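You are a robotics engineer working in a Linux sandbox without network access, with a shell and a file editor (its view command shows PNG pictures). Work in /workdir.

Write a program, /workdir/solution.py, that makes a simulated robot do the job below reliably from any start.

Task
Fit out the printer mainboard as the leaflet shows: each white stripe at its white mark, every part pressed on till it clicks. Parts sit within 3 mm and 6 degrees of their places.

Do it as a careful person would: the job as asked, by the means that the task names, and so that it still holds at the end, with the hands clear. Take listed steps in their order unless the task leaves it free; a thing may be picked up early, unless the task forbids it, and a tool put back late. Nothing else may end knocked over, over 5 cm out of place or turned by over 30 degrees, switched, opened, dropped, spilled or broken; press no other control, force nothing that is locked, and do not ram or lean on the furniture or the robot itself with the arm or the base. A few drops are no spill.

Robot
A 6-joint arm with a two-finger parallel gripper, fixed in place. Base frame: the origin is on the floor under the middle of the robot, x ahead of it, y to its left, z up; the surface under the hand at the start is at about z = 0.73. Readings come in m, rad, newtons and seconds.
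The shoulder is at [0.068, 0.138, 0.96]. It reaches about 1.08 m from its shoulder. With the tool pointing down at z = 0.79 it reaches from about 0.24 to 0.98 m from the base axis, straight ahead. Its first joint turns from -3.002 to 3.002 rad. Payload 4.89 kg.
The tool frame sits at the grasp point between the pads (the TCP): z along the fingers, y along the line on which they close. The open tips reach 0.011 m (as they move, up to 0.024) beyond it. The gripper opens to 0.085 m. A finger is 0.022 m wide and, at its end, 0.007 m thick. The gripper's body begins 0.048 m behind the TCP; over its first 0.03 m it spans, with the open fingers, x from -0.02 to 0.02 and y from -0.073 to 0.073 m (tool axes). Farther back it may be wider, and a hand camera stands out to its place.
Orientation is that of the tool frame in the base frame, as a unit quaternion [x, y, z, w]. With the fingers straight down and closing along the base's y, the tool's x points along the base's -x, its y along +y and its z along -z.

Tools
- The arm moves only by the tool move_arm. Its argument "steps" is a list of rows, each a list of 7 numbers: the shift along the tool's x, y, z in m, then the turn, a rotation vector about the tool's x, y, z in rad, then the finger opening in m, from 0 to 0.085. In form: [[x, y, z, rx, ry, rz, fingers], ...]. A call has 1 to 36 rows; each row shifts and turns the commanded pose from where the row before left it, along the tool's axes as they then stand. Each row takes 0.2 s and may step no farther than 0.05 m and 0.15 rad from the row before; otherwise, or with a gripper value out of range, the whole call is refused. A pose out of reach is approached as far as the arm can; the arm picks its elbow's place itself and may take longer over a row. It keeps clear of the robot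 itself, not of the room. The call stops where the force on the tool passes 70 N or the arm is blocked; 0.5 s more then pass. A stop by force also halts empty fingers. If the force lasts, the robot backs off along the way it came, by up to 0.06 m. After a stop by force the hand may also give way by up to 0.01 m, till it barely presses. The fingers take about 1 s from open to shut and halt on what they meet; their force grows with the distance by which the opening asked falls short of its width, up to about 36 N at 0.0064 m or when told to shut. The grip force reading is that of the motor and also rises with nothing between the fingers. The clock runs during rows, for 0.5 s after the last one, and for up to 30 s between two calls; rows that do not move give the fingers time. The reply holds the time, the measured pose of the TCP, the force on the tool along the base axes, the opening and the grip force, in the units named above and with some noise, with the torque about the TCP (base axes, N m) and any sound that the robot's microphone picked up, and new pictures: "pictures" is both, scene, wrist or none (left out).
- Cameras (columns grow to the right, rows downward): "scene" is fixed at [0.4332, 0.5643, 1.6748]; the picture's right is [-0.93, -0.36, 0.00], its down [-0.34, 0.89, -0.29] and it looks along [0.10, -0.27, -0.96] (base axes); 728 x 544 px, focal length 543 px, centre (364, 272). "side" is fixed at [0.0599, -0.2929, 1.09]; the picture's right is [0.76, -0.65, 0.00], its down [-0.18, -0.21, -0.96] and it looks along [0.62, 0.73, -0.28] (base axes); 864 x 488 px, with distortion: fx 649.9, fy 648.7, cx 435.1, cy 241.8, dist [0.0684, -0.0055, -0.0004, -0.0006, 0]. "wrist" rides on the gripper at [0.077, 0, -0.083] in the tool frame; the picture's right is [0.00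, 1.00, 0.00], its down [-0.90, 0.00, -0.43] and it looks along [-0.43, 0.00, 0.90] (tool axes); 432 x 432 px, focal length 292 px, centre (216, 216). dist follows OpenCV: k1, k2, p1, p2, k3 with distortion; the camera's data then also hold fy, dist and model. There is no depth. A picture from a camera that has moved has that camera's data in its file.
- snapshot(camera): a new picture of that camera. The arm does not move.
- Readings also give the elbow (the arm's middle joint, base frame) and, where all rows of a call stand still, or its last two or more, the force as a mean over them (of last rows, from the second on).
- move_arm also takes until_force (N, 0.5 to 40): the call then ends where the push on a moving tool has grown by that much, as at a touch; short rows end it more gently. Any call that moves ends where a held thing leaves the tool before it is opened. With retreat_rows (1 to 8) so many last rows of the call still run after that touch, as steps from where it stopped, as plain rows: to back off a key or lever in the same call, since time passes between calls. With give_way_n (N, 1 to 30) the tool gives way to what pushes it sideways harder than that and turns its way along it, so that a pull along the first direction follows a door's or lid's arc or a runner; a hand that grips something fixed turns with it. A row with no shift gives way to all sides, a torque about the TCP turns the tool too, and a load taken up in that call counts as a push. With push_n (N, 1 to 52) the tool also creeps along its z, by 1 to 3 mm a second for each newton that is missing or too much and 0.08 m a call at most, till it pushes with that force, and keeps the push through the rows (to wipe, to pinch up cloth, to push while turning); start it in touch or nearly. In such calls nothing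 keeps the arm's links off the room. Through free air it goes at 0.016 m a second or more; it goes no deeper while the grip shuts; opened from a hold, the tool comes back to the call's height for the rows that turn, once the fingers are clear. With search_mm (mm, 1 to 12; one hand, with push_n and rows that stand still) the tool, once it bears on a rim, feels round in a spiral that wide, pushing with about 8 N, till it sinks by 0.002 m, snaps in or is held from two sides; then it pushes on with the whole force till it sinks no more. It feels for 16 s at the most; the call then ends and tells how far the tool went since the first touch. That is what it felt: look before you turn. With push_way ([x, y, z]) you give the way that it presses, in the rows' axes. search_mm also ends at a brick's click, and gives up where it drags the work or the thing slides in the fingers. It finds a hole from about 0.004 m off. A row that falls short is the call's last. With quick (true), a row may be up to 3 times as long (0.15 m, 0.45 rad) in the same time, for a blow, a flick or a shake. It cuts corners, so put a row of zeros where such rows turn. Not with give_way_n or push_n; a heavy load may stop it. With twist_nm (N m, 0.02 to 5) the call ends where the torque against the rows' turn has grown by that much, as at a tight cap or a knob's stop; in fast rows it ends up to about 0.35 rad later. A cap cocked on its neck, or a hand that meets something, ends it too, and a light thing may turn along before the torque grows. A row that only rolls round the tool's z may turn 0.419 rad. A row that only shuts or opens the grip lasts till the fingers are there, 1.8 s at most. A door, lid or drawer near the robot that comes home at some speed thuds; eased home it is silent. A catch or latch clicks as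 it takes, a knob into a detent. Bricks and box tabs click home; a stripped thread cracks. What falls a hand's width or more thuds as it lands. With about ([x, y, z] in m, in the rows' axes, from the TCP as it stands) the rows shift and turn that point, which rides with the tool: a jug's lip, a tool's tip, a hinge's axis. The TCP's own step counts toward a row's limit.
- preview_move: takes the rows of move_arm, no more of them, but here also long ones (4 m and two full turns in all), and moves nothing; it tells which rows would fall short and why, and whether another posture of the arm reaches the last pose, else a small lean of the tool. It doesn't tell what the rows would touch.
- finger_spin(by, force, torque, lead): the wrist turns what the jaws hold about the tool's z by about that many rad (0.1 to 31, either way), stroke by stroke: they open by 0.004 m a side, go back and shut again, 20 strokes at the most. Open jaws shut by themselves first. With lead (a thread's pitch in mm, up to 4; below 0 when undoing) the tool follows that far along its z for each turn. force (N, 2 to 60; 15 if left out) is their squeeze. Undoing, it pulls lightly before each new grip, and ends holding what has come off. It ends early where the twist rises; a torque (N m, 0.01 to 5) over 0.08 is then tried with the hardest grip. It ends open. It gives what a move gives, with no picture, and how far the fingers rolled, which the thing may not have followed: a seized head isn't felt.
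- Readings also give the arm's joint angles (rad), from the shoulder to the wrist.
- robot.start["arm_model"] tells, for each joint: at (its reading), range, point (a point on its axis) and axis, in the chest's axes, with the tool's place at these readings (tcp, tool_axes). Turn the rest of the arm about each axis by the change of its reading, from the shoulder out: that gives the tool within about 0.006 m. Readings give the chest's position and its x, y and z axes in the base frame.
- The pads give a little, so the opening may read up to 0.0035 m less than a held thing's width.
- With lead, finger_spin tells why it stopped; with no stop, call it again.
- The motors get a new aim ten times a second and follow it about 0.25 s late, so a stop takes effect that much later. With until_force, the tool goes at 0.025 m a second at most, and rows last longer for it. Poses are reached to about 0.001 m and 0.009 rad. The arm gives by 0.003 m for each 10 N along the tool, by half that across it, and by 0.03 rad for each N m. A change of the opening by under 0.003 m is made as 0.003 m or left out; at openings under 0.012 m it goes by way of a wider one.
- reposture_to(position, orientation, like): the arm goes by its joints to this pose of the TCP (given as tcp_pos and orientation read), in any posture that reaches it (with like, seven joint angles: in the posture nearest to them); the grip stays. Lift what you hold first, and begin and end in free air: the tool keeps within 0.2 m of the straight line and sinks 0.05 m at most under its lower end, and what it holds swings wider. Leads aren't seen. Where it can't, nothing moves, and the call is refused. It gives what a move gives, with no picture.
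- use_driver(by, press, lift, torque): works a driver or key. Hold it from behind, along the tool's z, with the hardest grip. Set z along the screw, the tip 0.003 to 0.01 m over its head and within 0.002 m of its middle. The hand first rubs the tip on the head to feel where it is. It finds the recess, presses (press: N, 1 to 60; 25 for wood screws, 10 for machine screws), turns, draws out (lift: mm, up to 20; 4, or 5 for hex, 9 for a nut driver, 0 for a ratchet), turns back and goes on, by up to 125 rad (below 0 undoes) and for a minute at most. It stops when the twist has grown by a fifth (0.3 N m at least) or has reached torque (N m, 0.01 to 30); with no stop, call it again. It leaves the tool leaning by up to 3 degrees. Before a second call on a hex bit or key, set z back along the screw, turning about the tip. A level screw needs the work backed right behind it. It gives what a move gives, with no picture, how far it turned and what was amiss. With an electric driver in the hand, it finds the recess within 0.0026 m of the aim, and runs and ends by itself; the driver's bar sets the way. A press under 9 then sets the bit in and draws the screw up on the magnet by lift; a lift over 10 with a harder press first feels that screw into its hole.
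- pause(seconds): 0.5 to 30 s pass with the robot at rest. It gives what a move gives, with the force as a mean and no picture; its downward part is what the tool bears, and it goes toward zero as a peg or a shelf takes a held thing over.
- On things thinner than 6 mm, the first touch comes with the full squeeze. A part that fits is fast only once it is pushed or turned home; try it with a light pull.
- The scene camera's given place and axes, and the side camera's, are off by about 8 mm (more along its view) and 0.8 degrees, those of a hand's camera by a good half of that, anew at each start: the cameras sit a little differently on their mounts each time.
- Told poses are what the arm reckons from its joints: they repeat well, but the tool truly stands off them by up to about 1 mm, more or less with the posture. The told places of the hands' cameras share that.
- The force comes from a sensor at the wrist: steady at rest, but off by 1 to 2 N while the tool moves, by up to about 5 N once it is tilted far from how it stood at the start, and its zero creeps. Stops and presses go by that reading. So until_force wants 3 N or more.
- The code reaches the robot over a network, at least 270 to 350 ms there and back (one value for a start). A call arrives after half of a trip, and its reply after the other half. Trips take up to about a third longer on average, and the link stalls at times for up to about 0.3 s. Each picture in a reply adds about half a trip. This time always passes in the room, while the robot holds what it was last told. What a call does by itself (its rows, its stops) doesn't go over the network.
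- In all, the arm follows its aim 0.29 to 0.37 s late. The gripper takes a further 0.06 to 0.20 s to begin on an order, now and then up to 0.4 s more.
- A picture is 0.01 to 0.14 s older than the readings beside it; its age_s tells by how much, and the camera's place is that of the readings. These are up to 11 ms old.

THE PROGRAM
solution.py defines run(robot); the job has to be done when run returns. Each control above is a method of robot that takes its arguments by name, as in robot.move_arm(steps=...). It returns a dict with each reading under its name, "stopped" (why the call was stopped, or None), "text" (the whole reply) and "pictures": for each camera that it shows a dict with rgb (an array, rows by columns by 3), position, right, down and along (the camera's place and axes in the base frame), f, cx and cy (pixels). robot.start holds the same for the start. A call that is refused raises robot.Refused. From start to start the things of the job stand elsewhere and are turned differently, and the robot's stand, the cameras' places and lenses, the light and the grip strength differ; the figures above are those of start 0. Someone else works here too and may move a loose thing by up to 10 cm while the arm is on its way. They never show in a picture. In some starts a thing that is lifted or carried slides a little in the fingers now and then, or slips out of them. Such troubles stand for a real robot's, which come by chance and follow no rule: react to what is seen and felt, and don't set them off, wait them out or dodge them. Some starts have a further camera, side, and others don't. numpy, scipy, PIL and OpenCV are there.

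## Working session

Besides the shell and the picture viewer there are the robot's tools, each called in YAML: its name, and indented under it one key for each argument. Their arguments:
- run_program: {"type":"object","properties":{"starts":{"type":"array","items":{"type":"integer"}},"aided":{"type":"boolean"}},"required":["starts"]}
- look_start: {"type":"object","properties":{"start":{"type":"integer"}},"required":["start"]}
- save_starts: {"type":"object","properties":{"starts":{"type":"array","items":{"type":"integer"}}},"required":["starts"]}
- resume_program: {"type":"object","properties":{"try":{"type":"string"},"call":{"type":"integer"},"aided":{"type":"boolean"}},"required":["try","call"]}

Start 0 reads:
time_s: 0.0
tcp_pos: [0.5505, 0.1071, 0.9785]
orientation: [0.0, 1.0, -0.001, 0.001]
force: [0.0, 0.0, 0.0]
moment: [0.0, 0.0, 0.0]
gripper_width: 0.0851
finger_force: 0.0
joint angles: [-0.054, 0.065, 0.0, 1.937, 2.002, 1.573, -0.054]
elbow: [0.0869, 0.0061, 1.3839]
chest position: [-0.0, 0.0001, 0.96]
chest axes: [[1.0, 0.0, 0.0], [0.0, 1.0, 0.0], [0.0, 0.0, 1.0]]
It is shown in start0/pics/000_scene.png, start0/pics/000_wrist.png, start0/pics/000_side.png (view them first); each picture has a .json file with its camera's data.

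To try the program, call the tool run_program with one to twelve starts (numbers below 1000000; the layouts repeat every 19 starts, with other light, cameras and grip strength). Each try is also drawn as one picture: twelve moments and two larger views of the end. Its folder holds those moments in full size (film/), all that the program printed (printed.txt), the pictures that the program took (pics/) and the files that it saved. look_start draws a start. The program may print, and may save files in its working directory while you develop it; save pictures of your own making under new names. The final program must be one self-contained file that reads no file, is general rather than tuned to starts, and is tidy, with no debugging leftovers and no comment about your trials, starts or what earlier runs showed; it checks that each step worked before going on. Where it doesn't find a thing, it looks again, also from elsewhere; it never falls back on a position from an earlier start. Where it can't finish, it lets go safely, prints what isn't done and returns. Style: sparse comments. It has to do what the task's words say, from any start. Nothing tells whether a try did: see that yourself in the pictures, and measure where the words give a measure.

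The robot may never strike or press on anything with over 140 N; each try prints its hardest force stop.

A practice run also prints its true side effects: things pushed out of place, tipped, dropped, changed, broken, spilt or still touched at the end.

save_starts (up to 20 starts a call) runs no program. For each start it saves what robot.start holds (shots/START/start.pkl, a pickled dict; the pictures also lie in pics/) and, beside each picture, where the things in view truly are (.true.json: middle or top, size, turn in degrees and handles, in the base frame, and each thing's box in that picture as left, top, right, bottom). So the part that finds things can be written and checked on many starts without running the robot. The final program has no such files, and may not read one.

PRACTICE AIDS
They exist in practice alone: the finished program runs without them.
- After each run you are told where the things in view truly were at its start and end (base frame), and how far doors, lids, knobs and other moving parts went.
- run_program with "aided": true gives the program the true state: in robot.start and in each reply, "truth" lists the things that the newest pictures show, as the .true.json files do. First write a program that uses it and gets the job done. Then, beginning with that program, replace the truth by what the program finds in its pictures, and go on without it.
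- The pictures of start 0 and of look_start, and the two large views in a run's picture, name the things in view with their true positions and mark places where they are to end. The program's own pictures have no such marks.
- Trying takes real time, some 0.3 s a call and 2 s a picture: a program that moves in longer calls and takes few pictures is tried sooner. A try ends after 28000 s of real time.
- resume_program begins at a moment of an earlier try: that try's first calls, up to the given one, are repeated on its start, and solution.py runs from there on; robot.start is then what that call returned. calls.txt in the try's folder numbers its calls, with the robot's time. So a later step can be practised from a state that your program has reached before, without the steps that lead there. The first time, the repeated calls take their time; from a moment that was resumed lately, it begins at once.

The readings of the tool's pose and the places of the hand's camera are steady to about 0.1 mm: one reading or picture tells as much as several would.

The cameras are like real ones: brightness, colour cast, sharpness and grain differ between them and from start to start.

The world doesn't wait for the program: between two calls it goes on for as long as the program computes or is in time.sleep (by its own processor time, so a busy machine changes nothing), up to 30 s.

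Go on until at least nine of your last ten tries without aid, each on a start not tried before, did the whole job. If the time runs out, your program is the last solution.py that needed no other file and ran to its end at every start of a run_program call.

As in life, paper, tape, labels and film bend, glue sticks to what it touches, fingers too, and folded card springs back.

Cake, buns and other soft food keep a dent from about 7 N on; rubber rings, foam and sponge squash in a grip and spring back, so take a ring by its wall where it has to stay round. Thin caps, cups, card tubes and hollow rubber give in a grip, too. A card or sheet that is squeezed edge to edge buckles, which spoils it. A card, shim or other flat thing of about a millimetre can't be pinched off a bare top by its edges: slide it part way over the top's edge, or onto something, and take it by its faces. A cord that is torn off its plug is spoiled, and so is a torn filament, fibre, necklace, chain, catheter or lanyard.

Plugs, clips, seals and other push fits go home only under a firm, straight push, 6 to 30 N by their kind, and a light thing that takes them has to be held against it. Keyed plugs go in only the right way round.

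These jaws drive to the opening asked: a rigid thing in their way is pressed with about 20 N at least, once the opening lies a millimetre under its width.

```bash
cd /workdir; ls -laR . | head -50; cat start0/pics/*.json; nproc; free -g; python3 -c "import cv2, scipy, numpy; print(cv2.__version__, scipy.__version__, numpy.__version__)"
```

```text
.:
total 16
drwxr-xr-x  4 agent agent 4096 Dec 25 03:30 .
drwxr-xr-x 22 root  root  4096 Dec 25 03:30 ..
drwxr-xr-x  2 agent agent 4096 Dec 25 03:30 pics
drwxr-xr-x  3 agent agent 4096 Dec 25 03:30 start0

./pics:
total 8
drwxr-xr-x 2 agent agent 4096 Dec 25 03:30 .
drwxr-xr-x 4 agent agent 4096 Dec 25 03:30 ..

./start0:
total 12
drwxr-xr-x 3 agent agent 4096 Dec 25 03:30 .
drwxr-xr-x 4 agent agent 4096 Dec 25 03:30 ..
drwxr-xr-x 2 agent agent 4096 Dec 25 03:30 pics

./start0/pics:
total 1484
drwxr-xr-x 2 agent agent   4096 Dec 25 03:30 .
drwxr-xr-x 3 agent agent   4096 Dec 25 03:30 ..
-rw-r--r-- 1 agent agent    196 Jan  1  1970 000_scene.json
-rw-r--r-- 1 agent agent 597558 Jan  1  1970 000_scene.png
-rw-r--r-- 1 agent agent    277 Jan  1  1970 000_side.json
-rw-r--r-- 1 agent agent 630910 Jan  1  1970 000_side.png
-rw-r--r-- 1 agent agent    195 Jan  1  1970 000_wrist.json
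-rw-r--r-- 1 agent agent 265398 Jan  1  1970 000_wrist.png
{"position": [0.4332, 0.5643, 1.6748], "right": [-0.9346, -0.3557, 0.0], "down": [-0.34, 0.8934, -0.2938], "along": [0.1045, -0.2746, -0.9559], "f": 543.2, "cx": 364.0, "cy": 272.0, "age_s": 0.05}{"position": [0.0599, -0.2929, 1.09], "right": [0.7619, -0.6477, 0.0], "down": [-0.1783, -0.2098, -0.9613], "along": [0.6226, 0.7325, -0.2753], "f": 649.9, "cx": 435.1, "cy": 241.8, "fy": 648.7, "dist": [0.0684, -0.0055, -0.0004, -0.0006, 0], "model": "radial", "age_s": 0.075}{"position": [0.474, 0.1069, 1.0613], "right": [0.0014, 1.0, -0.0032], "down": [0.9026, 0.0001, 0.4305], "along": [0.4305, -0.0035, -0.9025], "f": 291.9, "cx": 216.0, "cy": 216.0, "age_s": 0.037}2
               total        used        free      shared  buff/cache   available
Mem:               3           0           3           0           0           3
Swap:              0           0           0
4.12.0 1.16.1 2.3.5
```

View /workdir/start0/pics/000_scene.png

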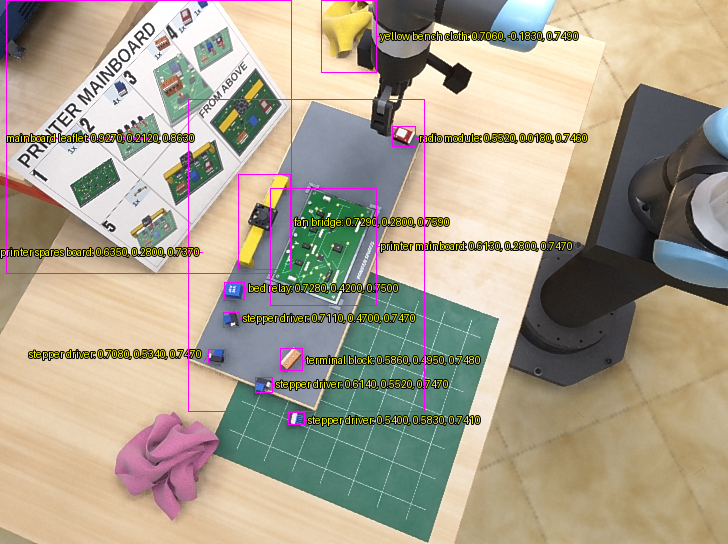

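View /workdir/start0/pics/000_wrist.png

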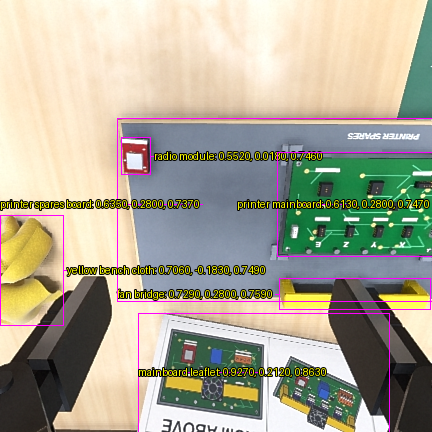

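View /workdir/start0/pics/000_side.png

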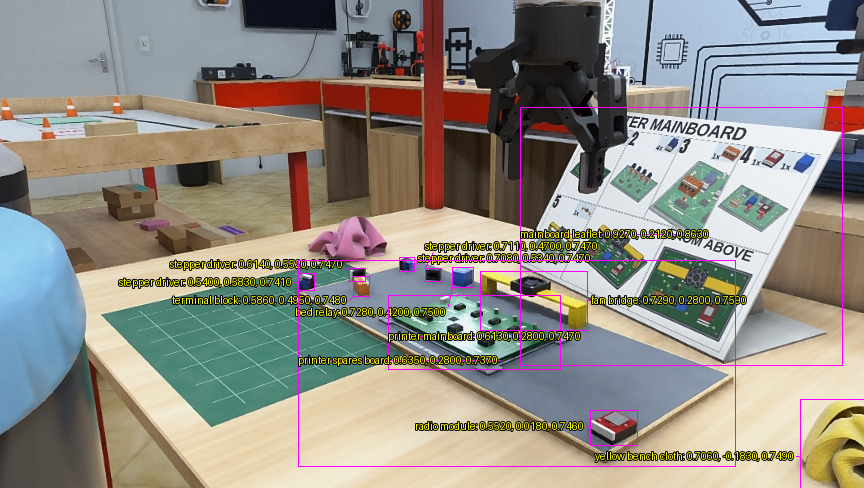

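save_starts:
  starts: [0,1,2,3,4,5,6,7,8,9,10,11,12,13,14,15,16,17,18]

```text
shots/0: start.pkl, pics/000_scene.true.json, pics/000_wrist.true.json, pics/000_side.true.json
shots/1: start.pkl, pics/000_scene.true.json, pics/000_wrist.true.json, pics/000_side.true.json
shots/2: start.pkl, pics/000_scene.true.json, pics/000_wrist.true.json, pics/000_side.true.json
shots/3: start.pkl, pics/000_scene.true.json, pics/000_wrist.true.json, pics/000_side.true.json
shots/4: start.pkl, pics/000_scene.true.json, pics/000_wrist.true.json, pics/000_side.true.json
shots/5: start.pkl, pics/000_scene.true.json, pics/000_wrist.true.json, pics/000_side.true.json
shots/6: start.pkl, pics/000_scene.true.json, pics/000_wrist.true.json, pics/000_side.true.json
shots/7: start.pkl, pics/000_scene.true.json, pics/000_wrist.true.json, pics/000_side.true.json
shots/8: start.pkl, pics/000_scene.true.json, pics/000_wrist.true.json, pics/000_side.true.json
shots/9: start.pkl, pics/000_scene.true.json, pics/000_wrist.true.json, pics/000_side.true.json
shots/10: start.pkl, pics/000_scene.true.json, pics/000_wrist.true.json, pics/000_side.true.json
shots/11: start.pkl, pics/000_scene.true.json, pics/000_wrist.true.json, pics/000_side.true.json
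shots/12: start.pkl, pics/000_scene.true.json, pics/000_wrist.true.json, pics/000_side.true.json
shots/13: start.pkl, pics/000_scene.true.json, pics/000_wrist.true.json, pics/000_side.true.json
shots/14: start.pkl, pics/000_scene.true.json, pics/000_wrist.true.json, pics/000_side.true.json
shots/15: start.pkl, pics/000_scene.true.json, pics/000_wrist.true.json, pics/000_side.true.json
shots/16: start.pkl, pics/000_scene.true.json, pics/000_wrist.true.json, pics/000_side.true.json
shots/17: start.pkl, pics/000_scene.true.json, pics/000_wrist.true.json, pics/000_side.true.json
shots/18: start.pkl, pics/000_scene.true.json, pics/000_wrist.true.json, pics/000_side.true.json
```

```bash
cd /workdir; ls -R shots/0; python3 -c "
import json,pickle
print(json.dumps(json.load(open('shots/0/pics/000_scene.true.json')),indent=0).replace('\n',' '))
s=pickle.load(open('shots/0/start.pkl','rb'))
for k,v in s.items():
    if k!='pictures': print(k,':',v)
for k,v in s['pictures'].items():
    print(k,{a:(b if a!='rgb' else b.shape) for a,b in v.items()})
"
```

```text
shots/0:
pics
start.pkl

shots/0/pics:
000_scene.json
000_scene.png
000_scene.true.json
000_side.json
000_side.png
000_side.true.json
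000_wrist.json
000_wrist.png
000_wrist.true.json
{ "time_s": 0.0, "things": [ { "name": "stepper driver", "centre": [ 0.708, 0.534, 0.747 ], "size": [ 0.017, 0.023, 0.021 ], "yaw": -78.0, "tilt": 90, "foot_top_z": [ 0.739, 0.756 ], "box": [ 208, 349, 225, 363 ] }, { "name": "stepper driver", "centre": [ 0.711, 0.47, 0.747 ], "size": [ 0.017, 0.023, 0.021 ], "yaw": 38.0, "tilt": 90, "foot_top_z": [ 0.739, 0.756 ], "box": [ 223, 312, 239, 327 ] }, { "name": "stepper driver", "centre": [ 0.614, 0.552, 0.747 ], "size": [ 0.017, 0.023, 0.021 ], "yaw": 96.0, "tilt": 90, "foot_top_z": [ 0.739, 0.756 ], "box": [ 255, 377, 272, 392 ] }, { "name": "stepper driver", "centre": [ 0.54, 0.583, 0.741 ], "size": [ 0.017, 0.023, 0.021 ], "yaw": 100.0, "tilt": 90, "foot_top_z": [ 0.73, 0.753 ], "box": [ 288, 412, 304, 424 ] }, { "name": "terminal block", "centre": [ 0.586, 0.495, 0.748 ], "size": [ 0.034, 0.016, 0.019 ], "yaw": 71.0, "tilt": 0, "foot_top_z": [ 0.739, 0.758 ], "box": [ 280, 348, 302, 370 ] }, { "name": "bed relay", "centre": [ 0.728, 0.42, 0.75 ], "size": [ 0.022, 0.026, 0.023 ], "yaw": -76.0, "tilt": 0, "foot_top_z": [ 0.739, 0.762 ], "box": [ 224, 282, 244, 299 ] }, { "name": "radio module", "centre": [ 0.552, 0.018, 0.746 ], "size": [ 0.026, 0.036, 0.015 ], "yaw": -94.0, "tilt": 0, "foot_top_z": [ 0.739, 0.754 ], "box": [ 392, 126, 415, 146 ] }, { "name": "fan bridge", "centre": [ 0.729, 0.28, 0.759 ], "size": [ 0.179, 0.04, 0.041 ], "yaw": -90.0, "tilt": 0, "foot_top_z": [ 0.739, 0.78 ], "box": [ 238, 174, 290, 269 ] }, { "name": "printer mainboard", "centre": [ 0.613, 0.28, 0.747 ], "size": [ 0.196, 0.13, 0.016 ], "yaw": -90.0, "tilt": 0, "foot_top_z": [ 0.739, 0.755 ], "box": [ 270, 188, 376, 305 ] }, { "name": "printer spares board", "centre": [ 0.635, 0.28, 0.737 ],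 "size": [ 0.56, 0.24, 0.014 ], "yaw": -90.0, "tilt": 0, "foot_top_z": [ 0.73, 0.744 ], "box": [ 188, 99, 424, 411 ] }, { "name": "yellow bench cloth", "centre": [ 0.706, -0.183, 0.749 ], "corners": [ [ 0.76, -0.112, 0.731 ], [ 0.634, -0.126, 0.731 ], [ 0.697, -0.291, 0.731 ], [ 0.803, -0.222, 0.737 ] ], "top_z": 0.791, "own_corners": [ [ 0.642, -0.116, 0.739 ], [ 0.691, -0.187, 0.73 ], [ 0.679, -0.229, 0.742 ], [ 0.76, -0.112, 0.731 ] ], "lies_open": 0.25, "box": [ 321, 0, 376, 72 ] }, { "name": "mainboard leaflet", "centre": [ 0.927, 0.212, 0.863 ], "size": [ 0.42, 0.193, 0.265 ], "yaw": -103.0, "tilt": 0, "foot_top_z": [ 0.73, 0.995 ], "box": [ 6, 0, 291, 273 ] } ] }
stopped : None
text : time_s: 0.0
tcp_pos: [0.5505, 0.1071, 0.9785]
orientation: [0.0, 1.0, -0.001, 0.001]
force: [0.0, 0.0, 0.0]
moment: [0.0, 0.0, 0.0]
gripper_width: 0.0851
finger_force: 0.0
joint angles: [-0.054, 0.065, 0.0, 1.937, 2.002, 1.573, -0.054]
elbow: [0.0869, 0.0061, 1.3839]
chest position: [-0.0, 0.0001, 0.96]
chest axes: [[1.0, 0.0, 0.0], [0.0, 1.0, 0.0], [0.0, 0.0, 1.0]]
time_s : 0.0
tcp_pos : [0.5505, 0.1071, 0.9785]
orientation : [0.0, 1.0, -0.001, 0.001]
force : [0.0, 0.0, 0.0]
moment : [0.0, 0.0, 0.0]
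gripper_width : 0.0851
finger_force : 0.0
joint angles : [-0.054, 0.065, 0.0, 1.937, 2.002, 1.573, -0.054]
elbow : [0.0869, 0.0061, 1.3839]
chest position : [-0.0, 0.0001, 0.96]
chest axes : [[1.0, 0.0, 0.0], [0.0, 1.0, 0.0], [0.0, 0.0, 1.0]]
arm_model : {'at': [-0.05463, 0.06388, 0.0, 1.93697, 2.00207, 1.57184, -0.05463], 'range': [[-2.96706, 2.96706], [-1.65806, 1.95477], [0.0, 0.0], [0.03491, 2.86234], [-1.15192, 4.76475], [-2.96706, 2.96706], [-3.05433, 3.05433]], 'point': [[0.06, 0.0, 0.0], [0.0675, 0.1378, 0.0], [0.0675, 0.1378, 0.0], [0.0875, 0.0055, 0.4241], [0.4433, -0.014, 0.2607], [0.4502, 0.1128, 0.2607], [0.5502, 0.1073, 0.1608]], 'axis': [[0.0, 0.0, 1.0], [0.0547, 0.9985, 0.0], [0.0, 0.0, 0.0], [0.0547, 0.9985, 0.0], [-0.0547, -0.9985, 0.0], [-0.9985, 0.0547, -0.0013], [0.0013, -0.0011, -1.0]], 'slides': [False, False, False, False, False, False, False], 'tcp': [0.5504, 0.1071, 0.0188], 'tool_axes': [[-1.0, 0.0, -0.0013], [0.0, 1.0, -0.0011], [0.0013, -0.0011, -1.0]]}
scene {'position': array([0.4332, 0.5643, 1.6748]), 'right': array([-0.9346, -0.3557,  0.    ]), 'down': array([-0.34  ,  0.8934, -0.2938]), 'along': array([ 0.1045, -0.2746, -0.9559]), 'f': 543.2, 'cx': 364.0, 'cy': 272.0, 'age_s': 0.05, 'rgb': (544, 728, 3)}
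wrist {'position': array([0.474 , 0.1069, 1.0613]), 'right': array([ 0.0014,  1.    , -0.0032]), 'down': array([9.026e-01, 1.000e-04, 4.305e-01]), 'along': array([ 0.4305, -0.0035, -0.9025]), 'f': 291.9, 'cx': 216.0, 'cy': 216.0, 'age_s': 0.037, 'rgb': (432, 432, 3)}
side {'position': array([ 0.0599, -0.2929,  1.09  ]), 'right': array([ 0.7619, -0.6477,  0.    ]), 'down': array([-0.1783, -0.2098, -0.9613]), 'along': array([ 0.6226,  0.7325, -0.2753]), 'f': 649.9, 'cx': 435.1, 'cy': 241.8, 'fy': 648.7, 'dist': array([ 0.0684, -0.0055, -0.0004, -0.0006,  0.    ]), 'model': 'radial', 'age_s': 0.075, 'rgb': (488, 864, 3)}
```

```bash
cd /workdir; mkdir -p v; python3 -c "
import cv2,numpy as np
for g,(a,b) in enumerate([(0,6),(6,12),(12,18)]):
    ims=[cv2.imread(f'shots/{i}/pics/000_scene.png') for i in range(a,b)]
    print([i.shape for i in ims])
    ims=[cv2.resize(i,(728,544)) for i in ims]
    cv2.imwrite(f'v/scenes{g}.png',np.vstack([np.hstack(ims[0:2]),np.hstack(ims[2:4]),np.hstack(ims[4:6])]))
"
```

```text
[(544, 728, 3), (544, 728, 3), (544, 728, 3), (544, 728, 3), (544, 728, 3), (544, 728, 3)]
[(544, 728, 3), (544, 728, 3), (544, 728, 3), (544, 728, 3), (544, 728, 3), (544, 728, 3)]
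[(544, 728, 3), (544, 728, 3), (544, 728, 3), (544, 728, 3), (544, 728, 3), (544, 728, 3)]
```

View /workdir/v/scenes0.png

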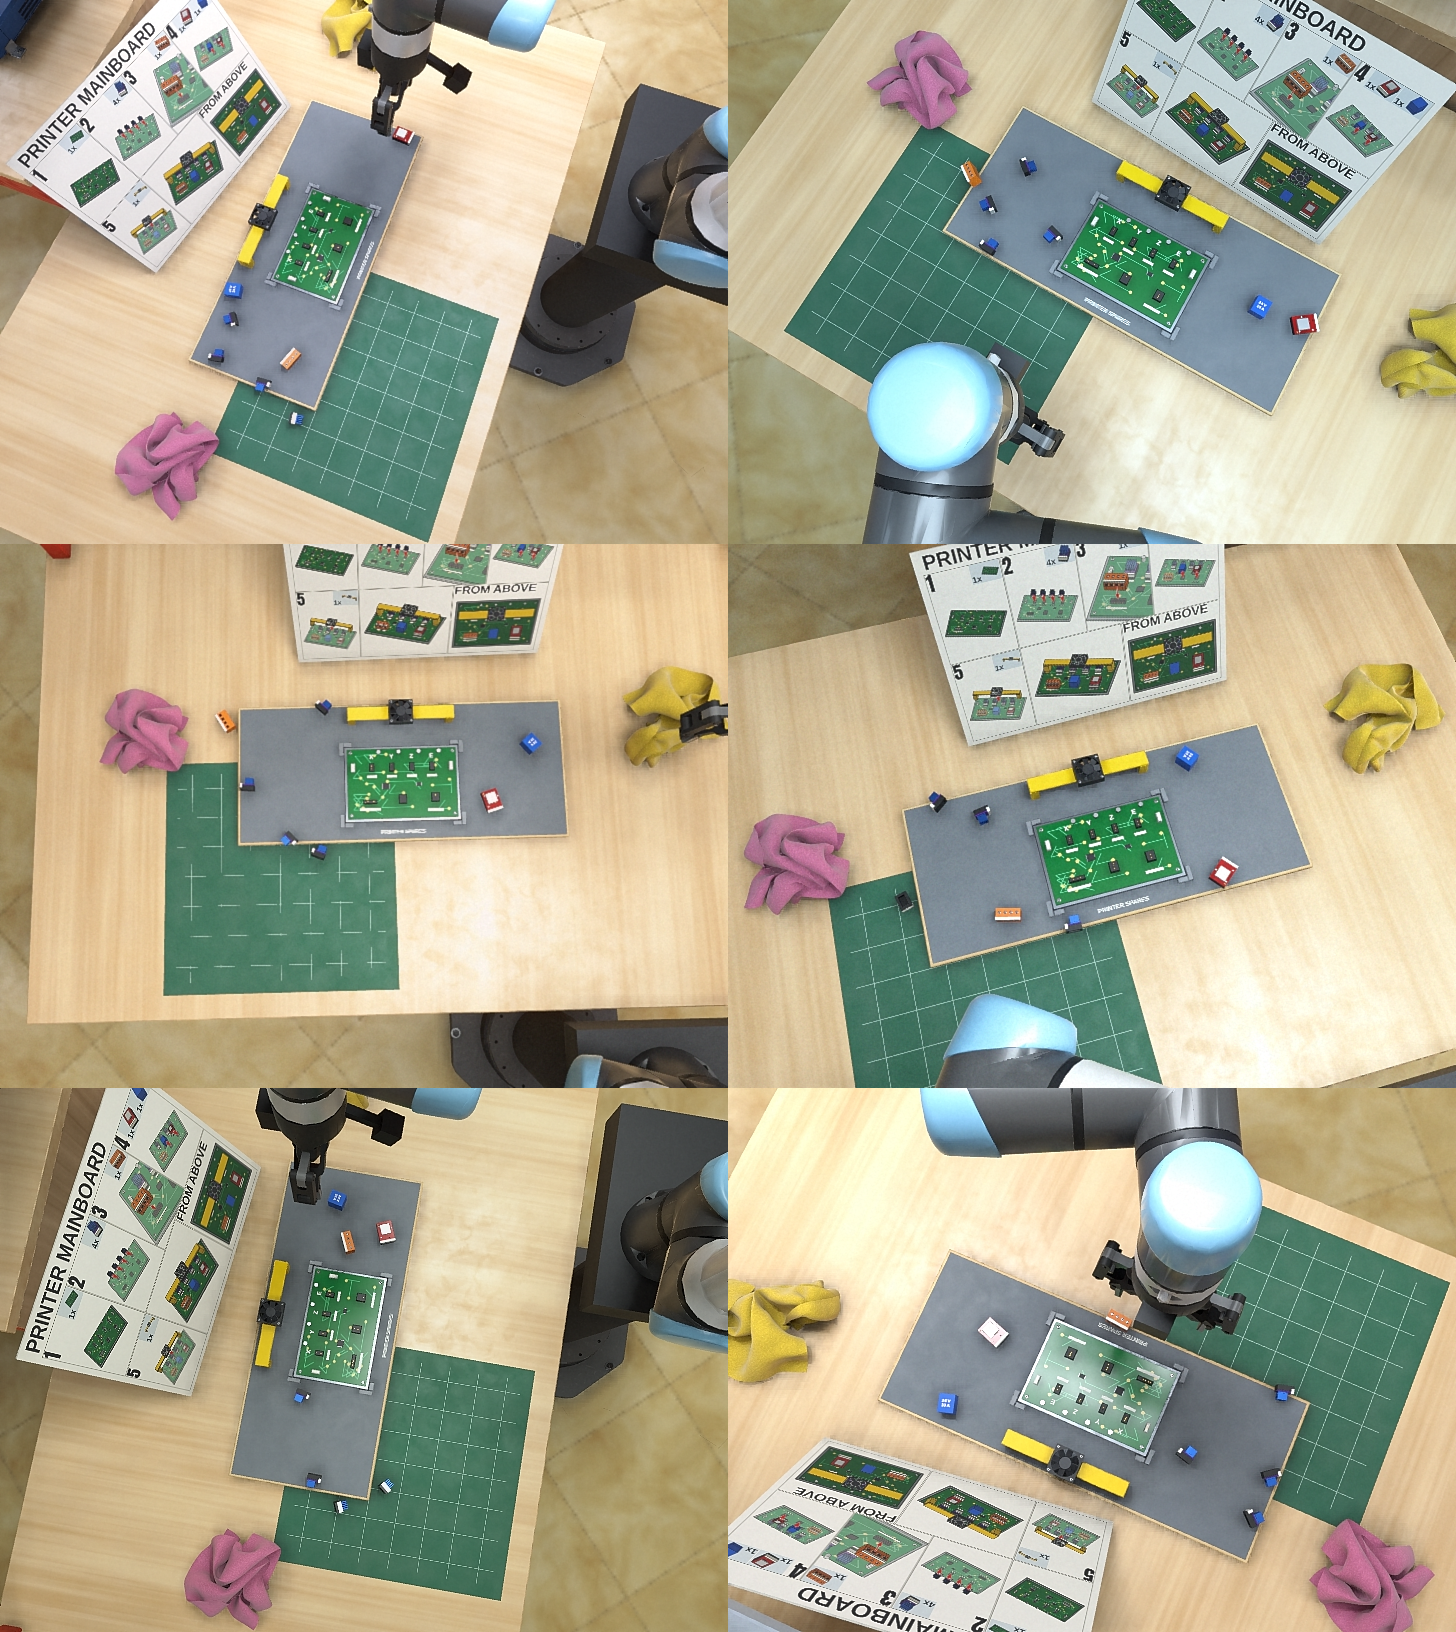

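View /workdir/v/scenes1.png

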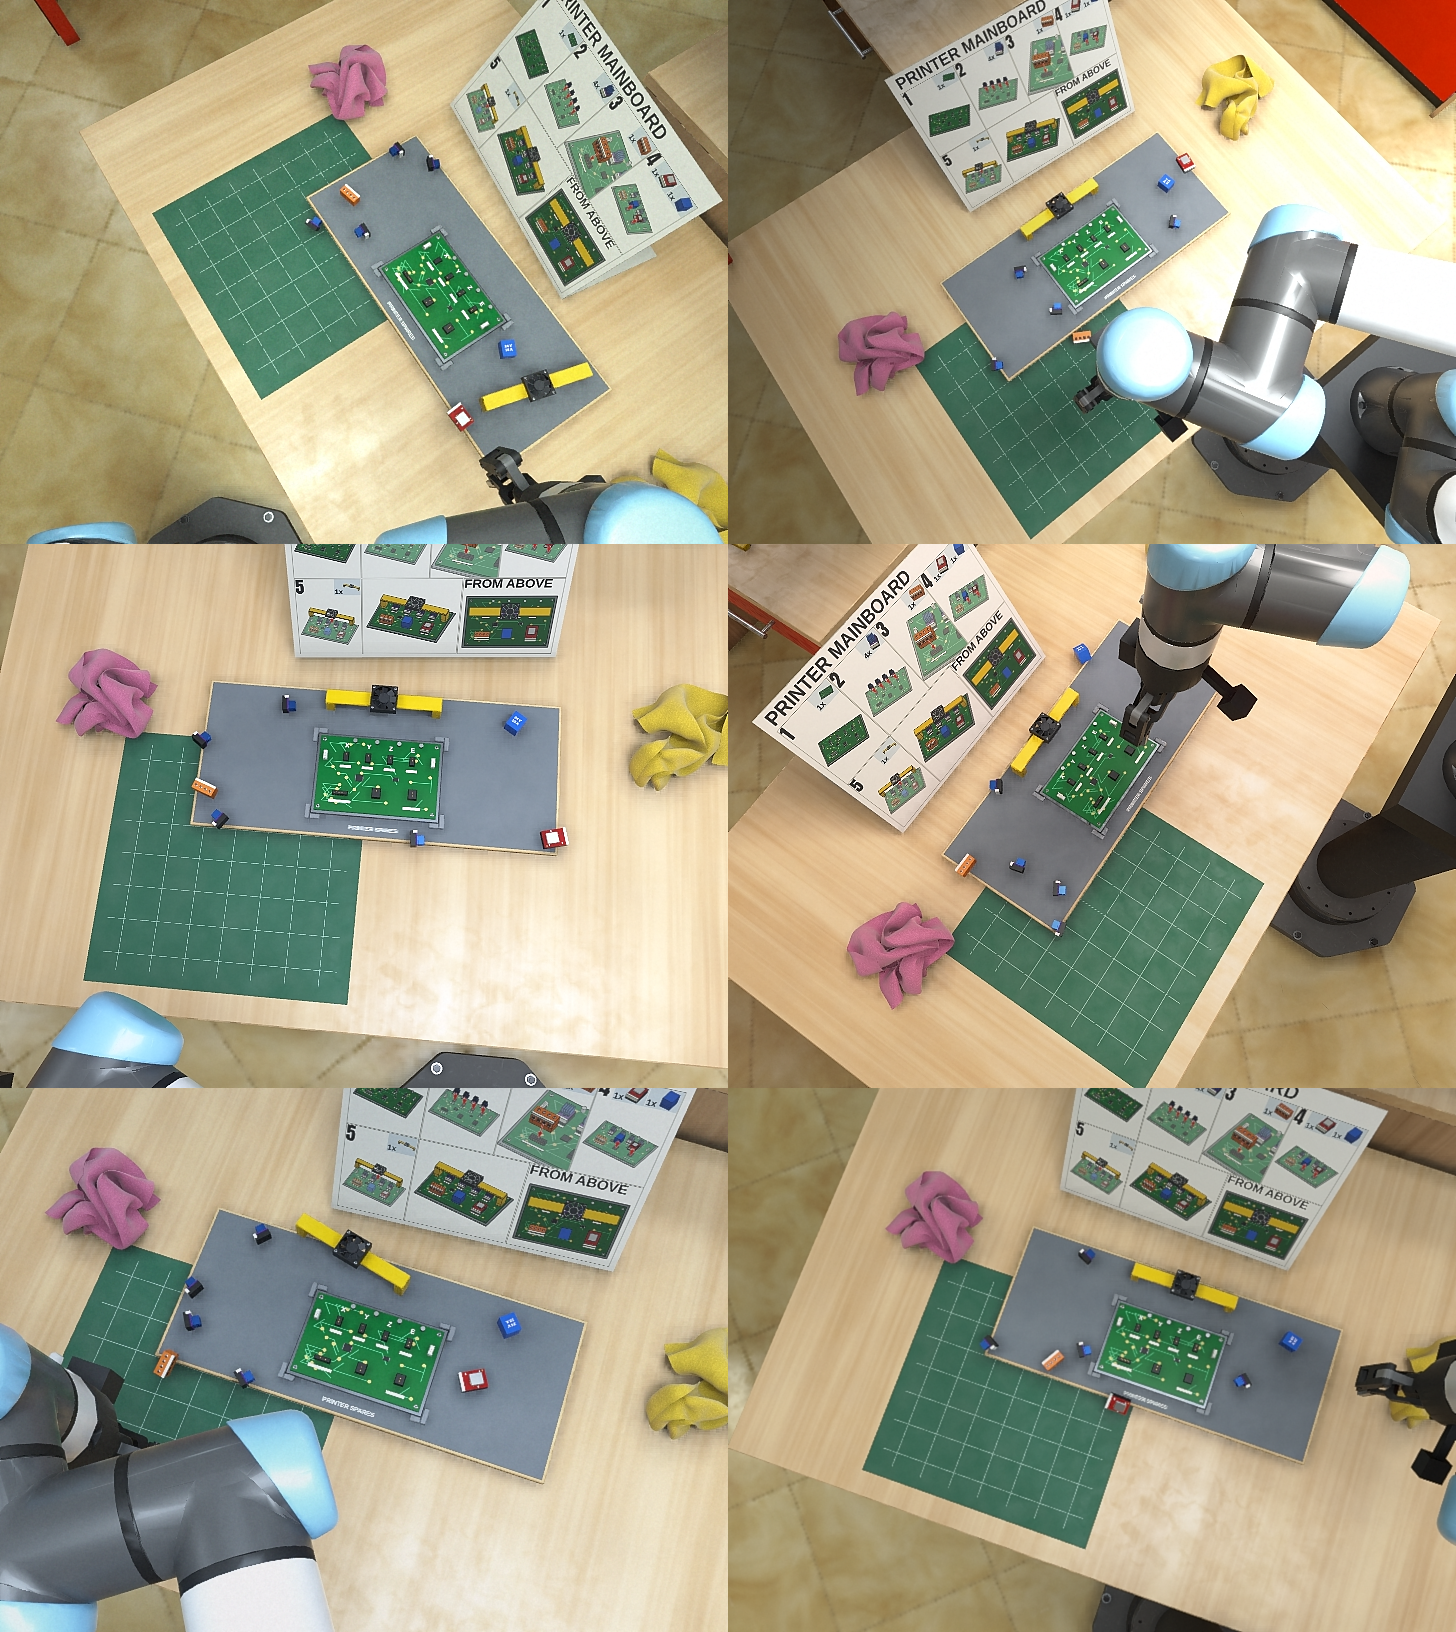

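View /workdir/v/scenes2.png

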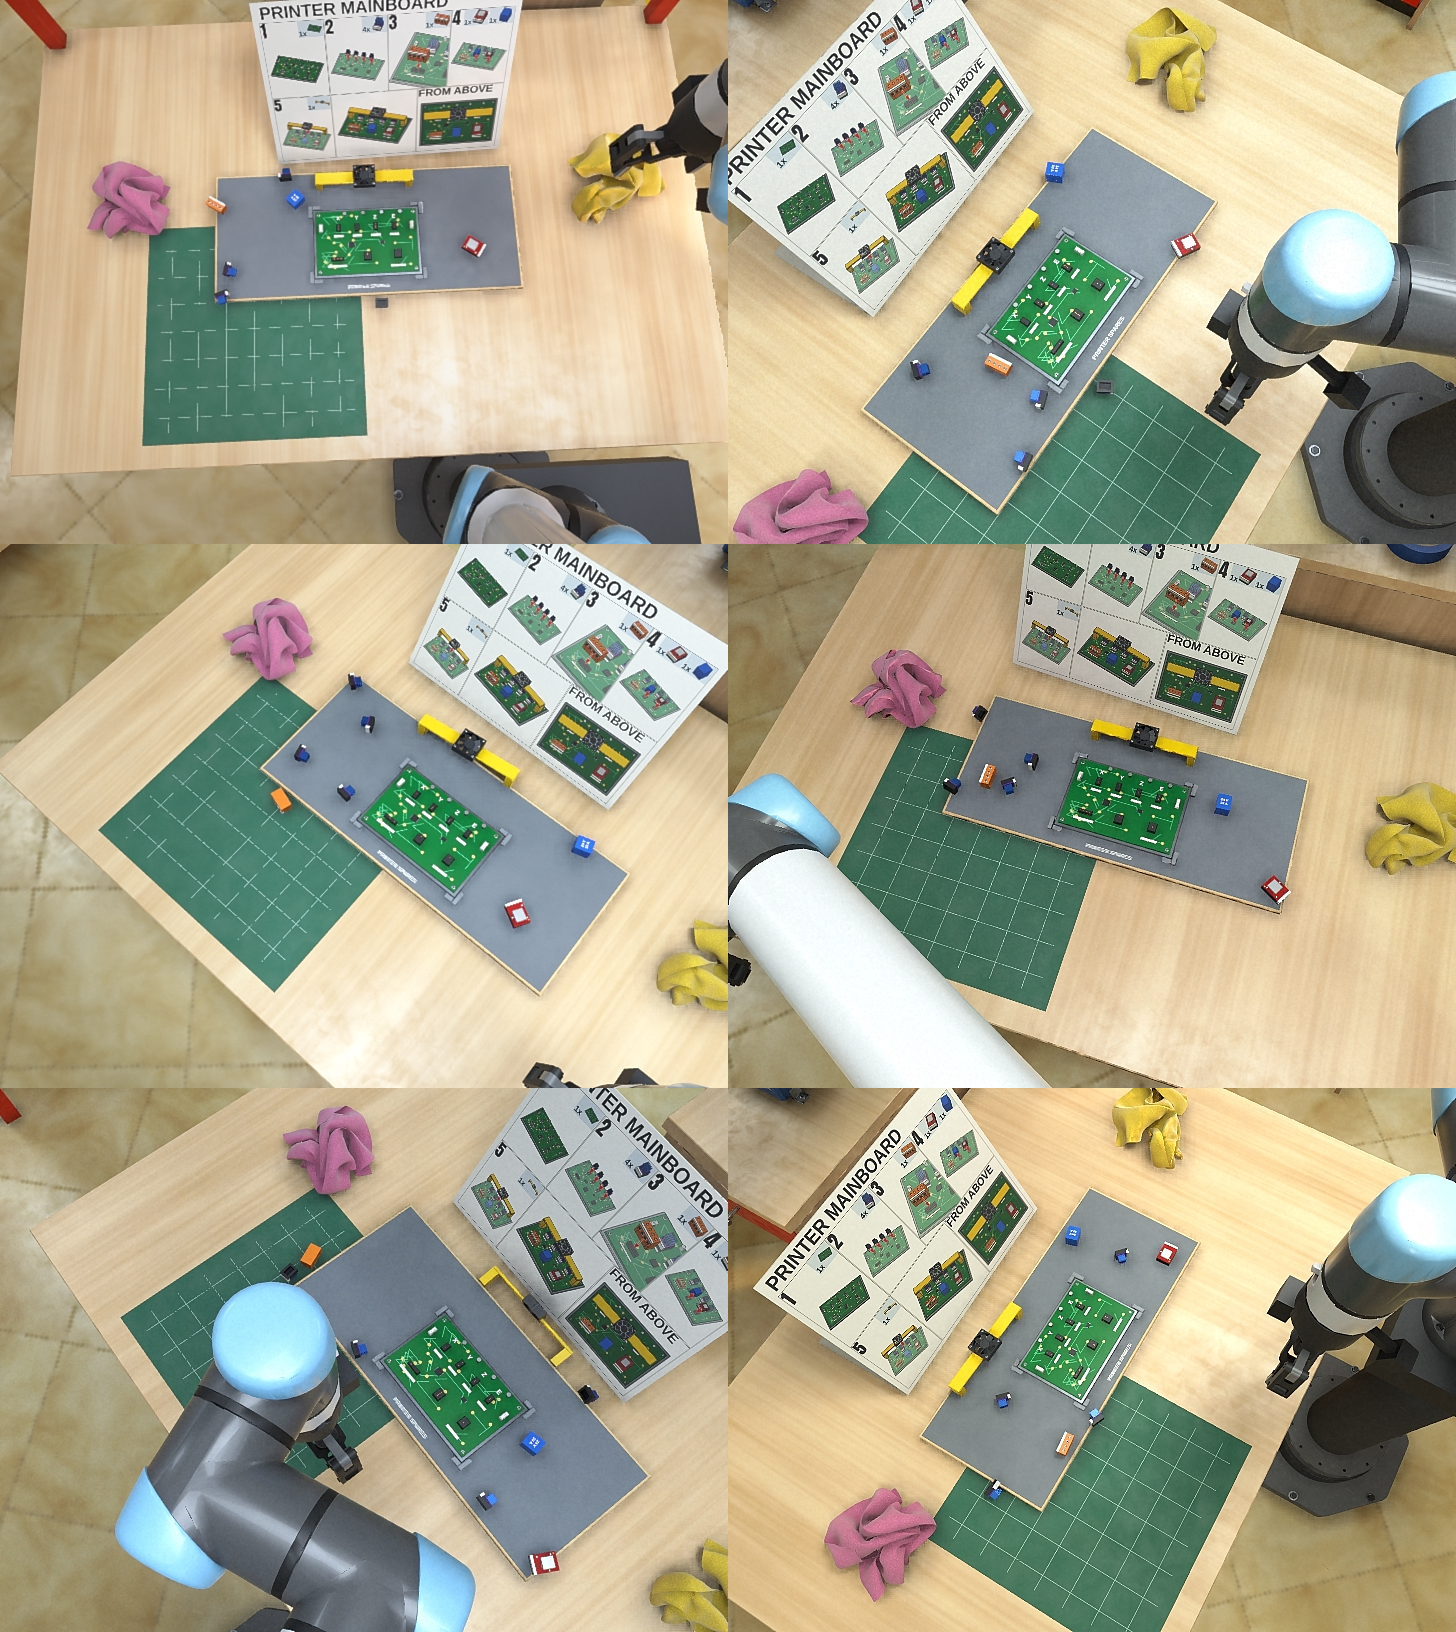

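```bash
cd /workdir; cat > truth.py <<'E'
import json,pickle,glob
def things(i):
    out={}
    res=[]
    for c in ['scene','wrist','side']:
        try: t=json.load(open(f'shots/{i}/pics/000_{c}.true.json'))['things']
        except: continue
        for x in t:
            k=(x['name'],tuple(x.get('centre',x.get('top',[]))))
            if k not in out: out[k]=x
    return list(out.values())
if __name__=='__main__':
  for i in range(19):
    s=pickle.load(open(f'shots/{i}/start.pkl','rb'))
    print('---',i,s['tcp_pos'],s['orientation'],s['chest position'],s['arm_model']['point'][1],list(s['pictures']))
    line=''
    for x in sorted(things(i),key=lambda x:x['name']):
        n=x['name'].replace('stepper driver','drv').replace('printer ','').replace('mainboard leaflet','leaf')
        line+=f"{n} {x.get('centre')} {x.get('yaw')} t{x.get('tilt')}"+(f" {x.get('size')}" if n not in('drv','bed relay','radio module','terminal block','fan bridge','mainboard','spares board','leaf') else '')+"; "
    print(line.replace(', ',',').replace('0.','.'))
E
python3 truth.py
```

```text
--- 0 [0.5505, 0.1071, 0.9785] [0.0, 1.0, -0.001, 0.001] [-0.0, 0.0001, 0.96] [0.0675, 0.1378, 0.0] ['scene', 'wrist', 'side']
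bed relay [.728,.42,.75] -76.0 t0; fan bridge [.729,.28,.759] -9.0 t0; leaf [.927,.212,.863] -103.0 t0; mainboard [.613,.28,.747] -9.0 t0; spares board [.635,.28,.737] -9.0 t0; radio module [.552,.018,.746] -94.0 t0; drv [.708,.534,.747] -78.0 t90; drv [.711,.47,.747] 38.0 t90; drv [.614,.552,.747] 96.0 t90; drv [.54,.583,.741] 10.0 t90; terminal block [.586,.495,.748] 71.0 t0; yellow bench cloth [.706,-.183,.749] None tNone None; 
--- 1 [0.3487, 0.2634, 1.0153] [0.0, 1.0, 0.001, -0.001] [-0.0, 0.0, 0.96] [0.0077, 0.1277, 0.0] ['scene', 'wrist', 'side']
bed relay [.645,.038,.75] -92.0 t0; fan bridge [.729,.23,.759] -9.0 t0; mainboard [.613,.23,.747] -9.0 t0; spares board [.635,.23,.737] -9.0 t0; radio module [.656,-.031,.746] 36.0 t0; drv [.582,.467,.747] 141.0 t90; drv [.668,.446,.747] -39.0 t90; drv [.589,.357,.747] 164.0 t90; drv [.53,.432,.747] -4.0 t90; terminal block [.614,.516,.747] -125.0 t26; 
--- 2 [0.5604, 0.0043, 1.048] [0.0, 1.0, 0.0, 0.0] [0.0001, 0.0, 0.96] [0.0959, 0.1333, 0.0] ['scene', 'wrist', 'side']
bed relay [.624,.16,.75] 131.0 t0; fan bridge [.679,.38,.759] -9.0 t0; radio module [.529,.23,.746] -73.0 t0; drv [.451,.523,.738] -22.0 t100; drv [.701,.51,.747] -43.0 t90; drv [.567,.642,.747] -3.0 t90; drv [.471,.573,.747] 133.0 t90; terminal block [.681,.681,.738] 31.0 t90; yellow bench cloth [.656,-.083,.749] None tNone None; 
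--- 3 [0.2274, 0.498, 1.0064] [0.0, 1.0, 0.0, 0.0] [-0.0, 0.0, 0.9599] [-0.0553, 0.0758, 0.0] ['scene', 'wrist', 'side']
bed relay [.669,.029,.75] 128.0 t0; fan bridge [.679,.18,.759] -9.0 t0; radio module [.488,.031,.746] 4.0 t0; drv [.564,.478,.74] 105.0 t180; drv [.66,.343,.747] -17.0 t90; drv [.471,.256,.747] -4.0 t90; drv [.699,.406,.747] 39.0 t90; terminal block [.506,.34,.748] -105.0 t0; 
--- 4 [0.6063, 0.0711, 1.0465] [0.0, 1.0, 0.001, -0.001] [-0.0001, 0.0001, 0.9599] [0.0761, 0.1371, 0.0] ['scene', 'wrist', 'side']
bed relay [.607,.014,.75] 78.0 t0; fan bridge [.679,.23,.759] -9.0 t0; leaf [.869,.172,.863] -96.0 t0; mainboard [.563,.23,.747] -9.0 t0; spares board [.585,.23,.737] -9.0 t0; radio module [.515,.054,.746] -158.0 t0; drv [.509,.526,.741] 114.0 t100; drv [.606,.358,.747] 76.0 t90; drv [.561,.492,.747] 87.0 t90; drv [.441,.48,.741] 141.0 t100; terminal block [.576,.084,.748] 115.0 t0; yellow bench cloth [.656,-.233,.749] None tNone None; 
--- 5 [0.4871, 0.3661, 1.0255] [-0.001, 1.0, 0.0, -0.001] [0.0001, -0.0001, 0.96] [-0.0022, 0.1232, 0.0] ['scene', 'wrist', 'side']
bed relay [.67,.147,.75] 107.0 t0; fan bridge [.679,.33,.759] -9.0 t0; leaf [.849,.226,.863] -82.0 t0; mainboard [.563,.33,.747] -9.0 t0; spares board [.585,.33,.737] -9.0 t0; radio module [.553,.162,.746] 162.0 t0; drv [.47,.569,.747] 14.0 t90; drv [.6,.477,.747] 165.0 t90; drv [.584,.596,.747] 37.0 t90; drv [.643,.594,.747] 136.0 t90; terminal block [.467,.318,.748] 84.0 t0; 
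--- 6 [0.5571, -0.0623, 1.0735] [0.0, 1.0, 0.0, 0.0] [0.0002, 0.0001, 0.96] [0.1132, 0.1273, 0.0] ['scene', 'wrist', 'side']
bed relay [.747,.095,.75] -28.0 t0; fan bridge [.746,.022,.759] 165.0 t0; radio module [.621,.049,.746] -177.0 t0; drv [.661,.395,.747] 177.0 t90; drv [.842,.439,.747] -25.0 t90; drv [.602,.458,.742] -158.0 t68; drv [.8,.495,.747] -179.0 t90; terminal block [.681,.466,.748] 103.0 t0; yellow bench cloth [.806,-.233,.749] None tNone None; 
--- 7 [0.3968, 0.3533, 0.9974] [0.0, 1.0, 0.001, -0.001] [0.0, -0.0001, 0.9601] [-0.0097, 0.1191, 0.0] ['scene', 'wrist', 'side']
bed relay [.644,.021,.75] -79.0 t0; fan bridge [.729,.23,.759] -9.0 t0; mainboard [.613,.23,.747] -9.0 t0; spares board [.635,.23,.737] -9.0 t0; radio module [.657,-.044,.746] -99.0 t0; drv [.571,.357,.747] -36.0 t90; drv [.672,.369,.747] 153.0 t90; drv [.553,.508,.747] -128.0 t90; drv [.568,.06,.747] -138.0 t90; terminal block [.497,.35,.738] 6.0 t90; 
--- 8 [0.1888, 0.5841, 1.0666] [0.0, 1.0, 0.0, 0.0] [0.0, 0.0001, 0.96] [-0.0647, 0.0592, 0.0] ['scene', 'wrist', 'side']
bed relay [.765,.074,.75] -124.0 t0; fan bridge [.779,.28,.759] -9.0 t0; radio module [.589,.008,.746] 14.0 t0; drv [.702,.558,.747] -36.0 t100; drv [.769,.429,.747] -84.0 t90; drv [.576,.516,.747] 55.0 t90; drv [.57,.213,.747] -87.0 t90; terminal block [.621,.542,.748] 69.0 t0; 
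--- 9 [0.536, 0.3272, 1.057] [0.0, 1.0, 0.0, 0.0] [-0.0, 0.0, 0.9601] [0.0104, 0.1288, 0.0] ['scene', 'wrist', 'side']
bed relay [.766,.158,.747] -118.0 t32; fan bridge [.729,.33,.759] -9.0 t0; mainboard [.613,.33,.747] -9.0 t0; spares board [.635,.33,.737] -9.0 t0; radio module [.629,.128,.746] 89.0 t0; drv [.632,.551,.747] -76.0 t90; drv [.745,.46,.747] 34.0 t90; drv [.518,.6,.747] 14.0 t90; drv [.552,.546,.747] -148.0 t90; terminal block [.704,.601,.748] 89.0 t0; 
--- 10 [0.3132, 0.341, 1.0637] [-0.001, 1.0, 0.0, 0.0] [-0.0, 0.0002, 0.9602] [-0.0193, 0.113, 0.0] ['scene', 'wrist', 'side']
bed relay [.659,.005,.75] 129.0 t0; fan bridge [.689,.245,.759] 76.0 t0; mainboard [.563,.18,.747] -9.0 t0; radio module [.569,.03,.746] -151.0 t0; drv [.474,.327,.747] -41.0 t90; drv [.681,.382,.747] 48.0 t90; drv [.527,.426,.747] -58.0 t90; drv [.573,.445,.747] 63.0 t90; terminal block [.458,.437,.746] -13.0 t24; 
--- 11 [0.5579, 0.0542, 1.009] [0.0, 1.0, 0.0, 0.0] [0.0001, 0.0001, 0.9599] [0.0823, 0.1362, 0.0] ['scene', 'wrist', 'side']
bed relay [.651,.133,.75] 164.0 t0; fan bridge [.679,.33,.759] -9.0 t0; mainboard [.563,.33,.747] -9.0 t0; spares board [.585,.33,.737] -9.0 t0; radio module [.46,.371,.744] 177.0 t38; drv [.483,.607,.747] 15.0 t100; drv [.682,.502,.747] -25.0 t90; drv [.527,.454,.747] -58.0 t90; drv [.561,.189,.747] 135.0 t90; terminal block [.492,.496,.748] 149.0 t0; yellow bench cloth [.656,-.133,.749] None tNone None; 
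--- 12 [0.5552, -0.0798, 1.0839] [0.0, 1.0, 0.0, 0.001] [0.0, 0.0002, 0.9601] [0.1176, 0.1254, 0.0] ['scene', 'wrist', 'side']
bed relay [.648,.408,.75] 44.0 t0; fan bridge [.679,.28,.759] -9.0 t0; radio module [.545,.086,.746] -34.0 t0; drv [.521,.529,.747] -104.0 t90; drv [.699,.427,.747] 4.0 t90; drv [.471,.542,.747] -163.0 t90; drv [.448,.259,.74] 178.0 t180; terminal block [.644,.555,.748] 58.0 t0; yellow bench cloth [.656,-.183,.749] None tNone None; 
--- 13 [0.4597, 0.3378, 0.9843] [0.0, 1.0, -0.001, -0.001] [0.0003, -0.0002, 0.96] [0.0008, 0.1247, 0.0] ['scene', 'wrist', 'side']
bed relay [.848,.16,.75] 116.0 t0; fan bridge [.829,.33,.759] -9.0 t0; mainboard [.713,.33,.747] -9.0 t0; spares board [.735,.33,.737] -9.0 t0; radio module [.616,.147,.746] 15.0 t0; drv [.595,.392,.74] 123.0 t180; drv [.819,.518,.747] -125.0 t90; drv [.66,.459,.747] 21.0 t90; drv [.629,.537,.747] 12.0 t90; terminal block [.733,.452,.748] 9.0 t0; 
--- 14 [0.4804, -0.0265, 0.9741] [0.0, 1.0, 0.0, 0.0] [-0.0001, 0.0001, 0.96] [0.112, 0.1278, 0.0] ['scene', 'wrist', 'side']
bed relay [.838,.131,.75] 16.0 t0; fan bridge [.853,.366,.759] 95.0 t0; radio module [.689,.146,.746] 149.0 t0; drv [.677,.568,.747] -76.0 t90; drv [.789,.525,.747] 116.0 t90; drv [.673,.47,.747] -8.0 t90; drv [.839,.595,.747] -36.0 t90; terminal block [.596,.542,.738] -108.0 t90; yellow bench cloth [.806,-.133,.749] None tNone None; 
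--- 15 [0.1769, 0.5697, 1.0408] [0.0, 1.0, 0.0, 0.0] [0.0002, -0.0001, 0.9599] [-0.0652, 0.0581, 0.0] ['scene', 'wrist', 'side']
bed relay [.66,.077,.75] -86.0 t0; fan bridge [.729,.23,.759] -9.0 t0; radio module [.547,-.033,.746] -32.0 t0; drv [.563,.509,.747] -14.0 t100; drv [.643,.401,.747] 92.0 t90; drv [.707,.521,.742] 9.0 t124; drv [.589,.418,.747] -142.0 t90; terminal block [.594,.458,.748] -178.0 t0; 
--- 16 [0.3941, 0.2988, 1.0339] [0.0, 1.0, 0.0, -0.001] [-0.0, 0.0001, 0.9597] [0.003, 0.1257, 0.0] ['scene', 'wrist', 'side']
bed relay [.646,.141,.75] -168.0 t0; fan bridge [.774,.296,.747] -9.0 t74; mainboard [.613,.28,.747] -9.0 t0; spares board [.635,.28,.737] -9.0 t0; radio module [.55,.006,.746] -117.0 t0; drv [.535,.41,.747] -2.0 t90; drv [.765,.145,.742] .0 t126; drv [.524,.579,.74] 101.0 t180; drv [.543,.119,.747] -4.0 t90; terminal block [.569,.583,.738] -156.0 t90; 
--- 17 [0.3254, 0.3021, 1.0264] [0.0, 1.0, 0.001, 0.001] [-0.0002, -0.0, 0.9599] [-0.0073, 0.1205, 0.0] ['scene', 'wrist', 'side']
bed relay [.722,.165,.75] 16.0 t0; fan bridge [.736,.428,.759] -93.0 t0; mainboard [.613,.33,.747] -9.0 t0; spares board [.635,.33,.737] -9.0 t0; radio module [.557,.108,.746] 2.0 t0; drv [.518,.437,.747] -28.0 t90; drv [.663,.489,.747] 135.0 t90; drv [.598,.619,.743] 103.0 t104; drv [.624,.155,.747] 138.0 t90; terminal block [.537,.5,.748] 96.0 t0; 
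--- 18 [0.2796, 0.3688, 1.0495] [0.0, 1.0, 0.0, -0.001] [0.0002, -0.0, 0.9601] [-0.0305, 0.1041, 0.0] ['scene', 'wrist', 'side']
bed relay [.696,.232,.75] 151.0 t0; fan bridge [.683,.432,.759] 105.0 t0; mainboard [.563,.38,.747] -9.0 t0; spares board [.585,.38,.737] -9.0 t0; radio module [.656,.146,.746] -109.0 t0; drv [.475,.588,.747] -73.0 t90; drv [.699,.562,.747] 54.0 t90; drv [.688,.621,.747] 177.0 t90; drv [.549,.658,.747] -151.0 t90; terminal block [.457,.393,.746] 147.0 t23; 
```

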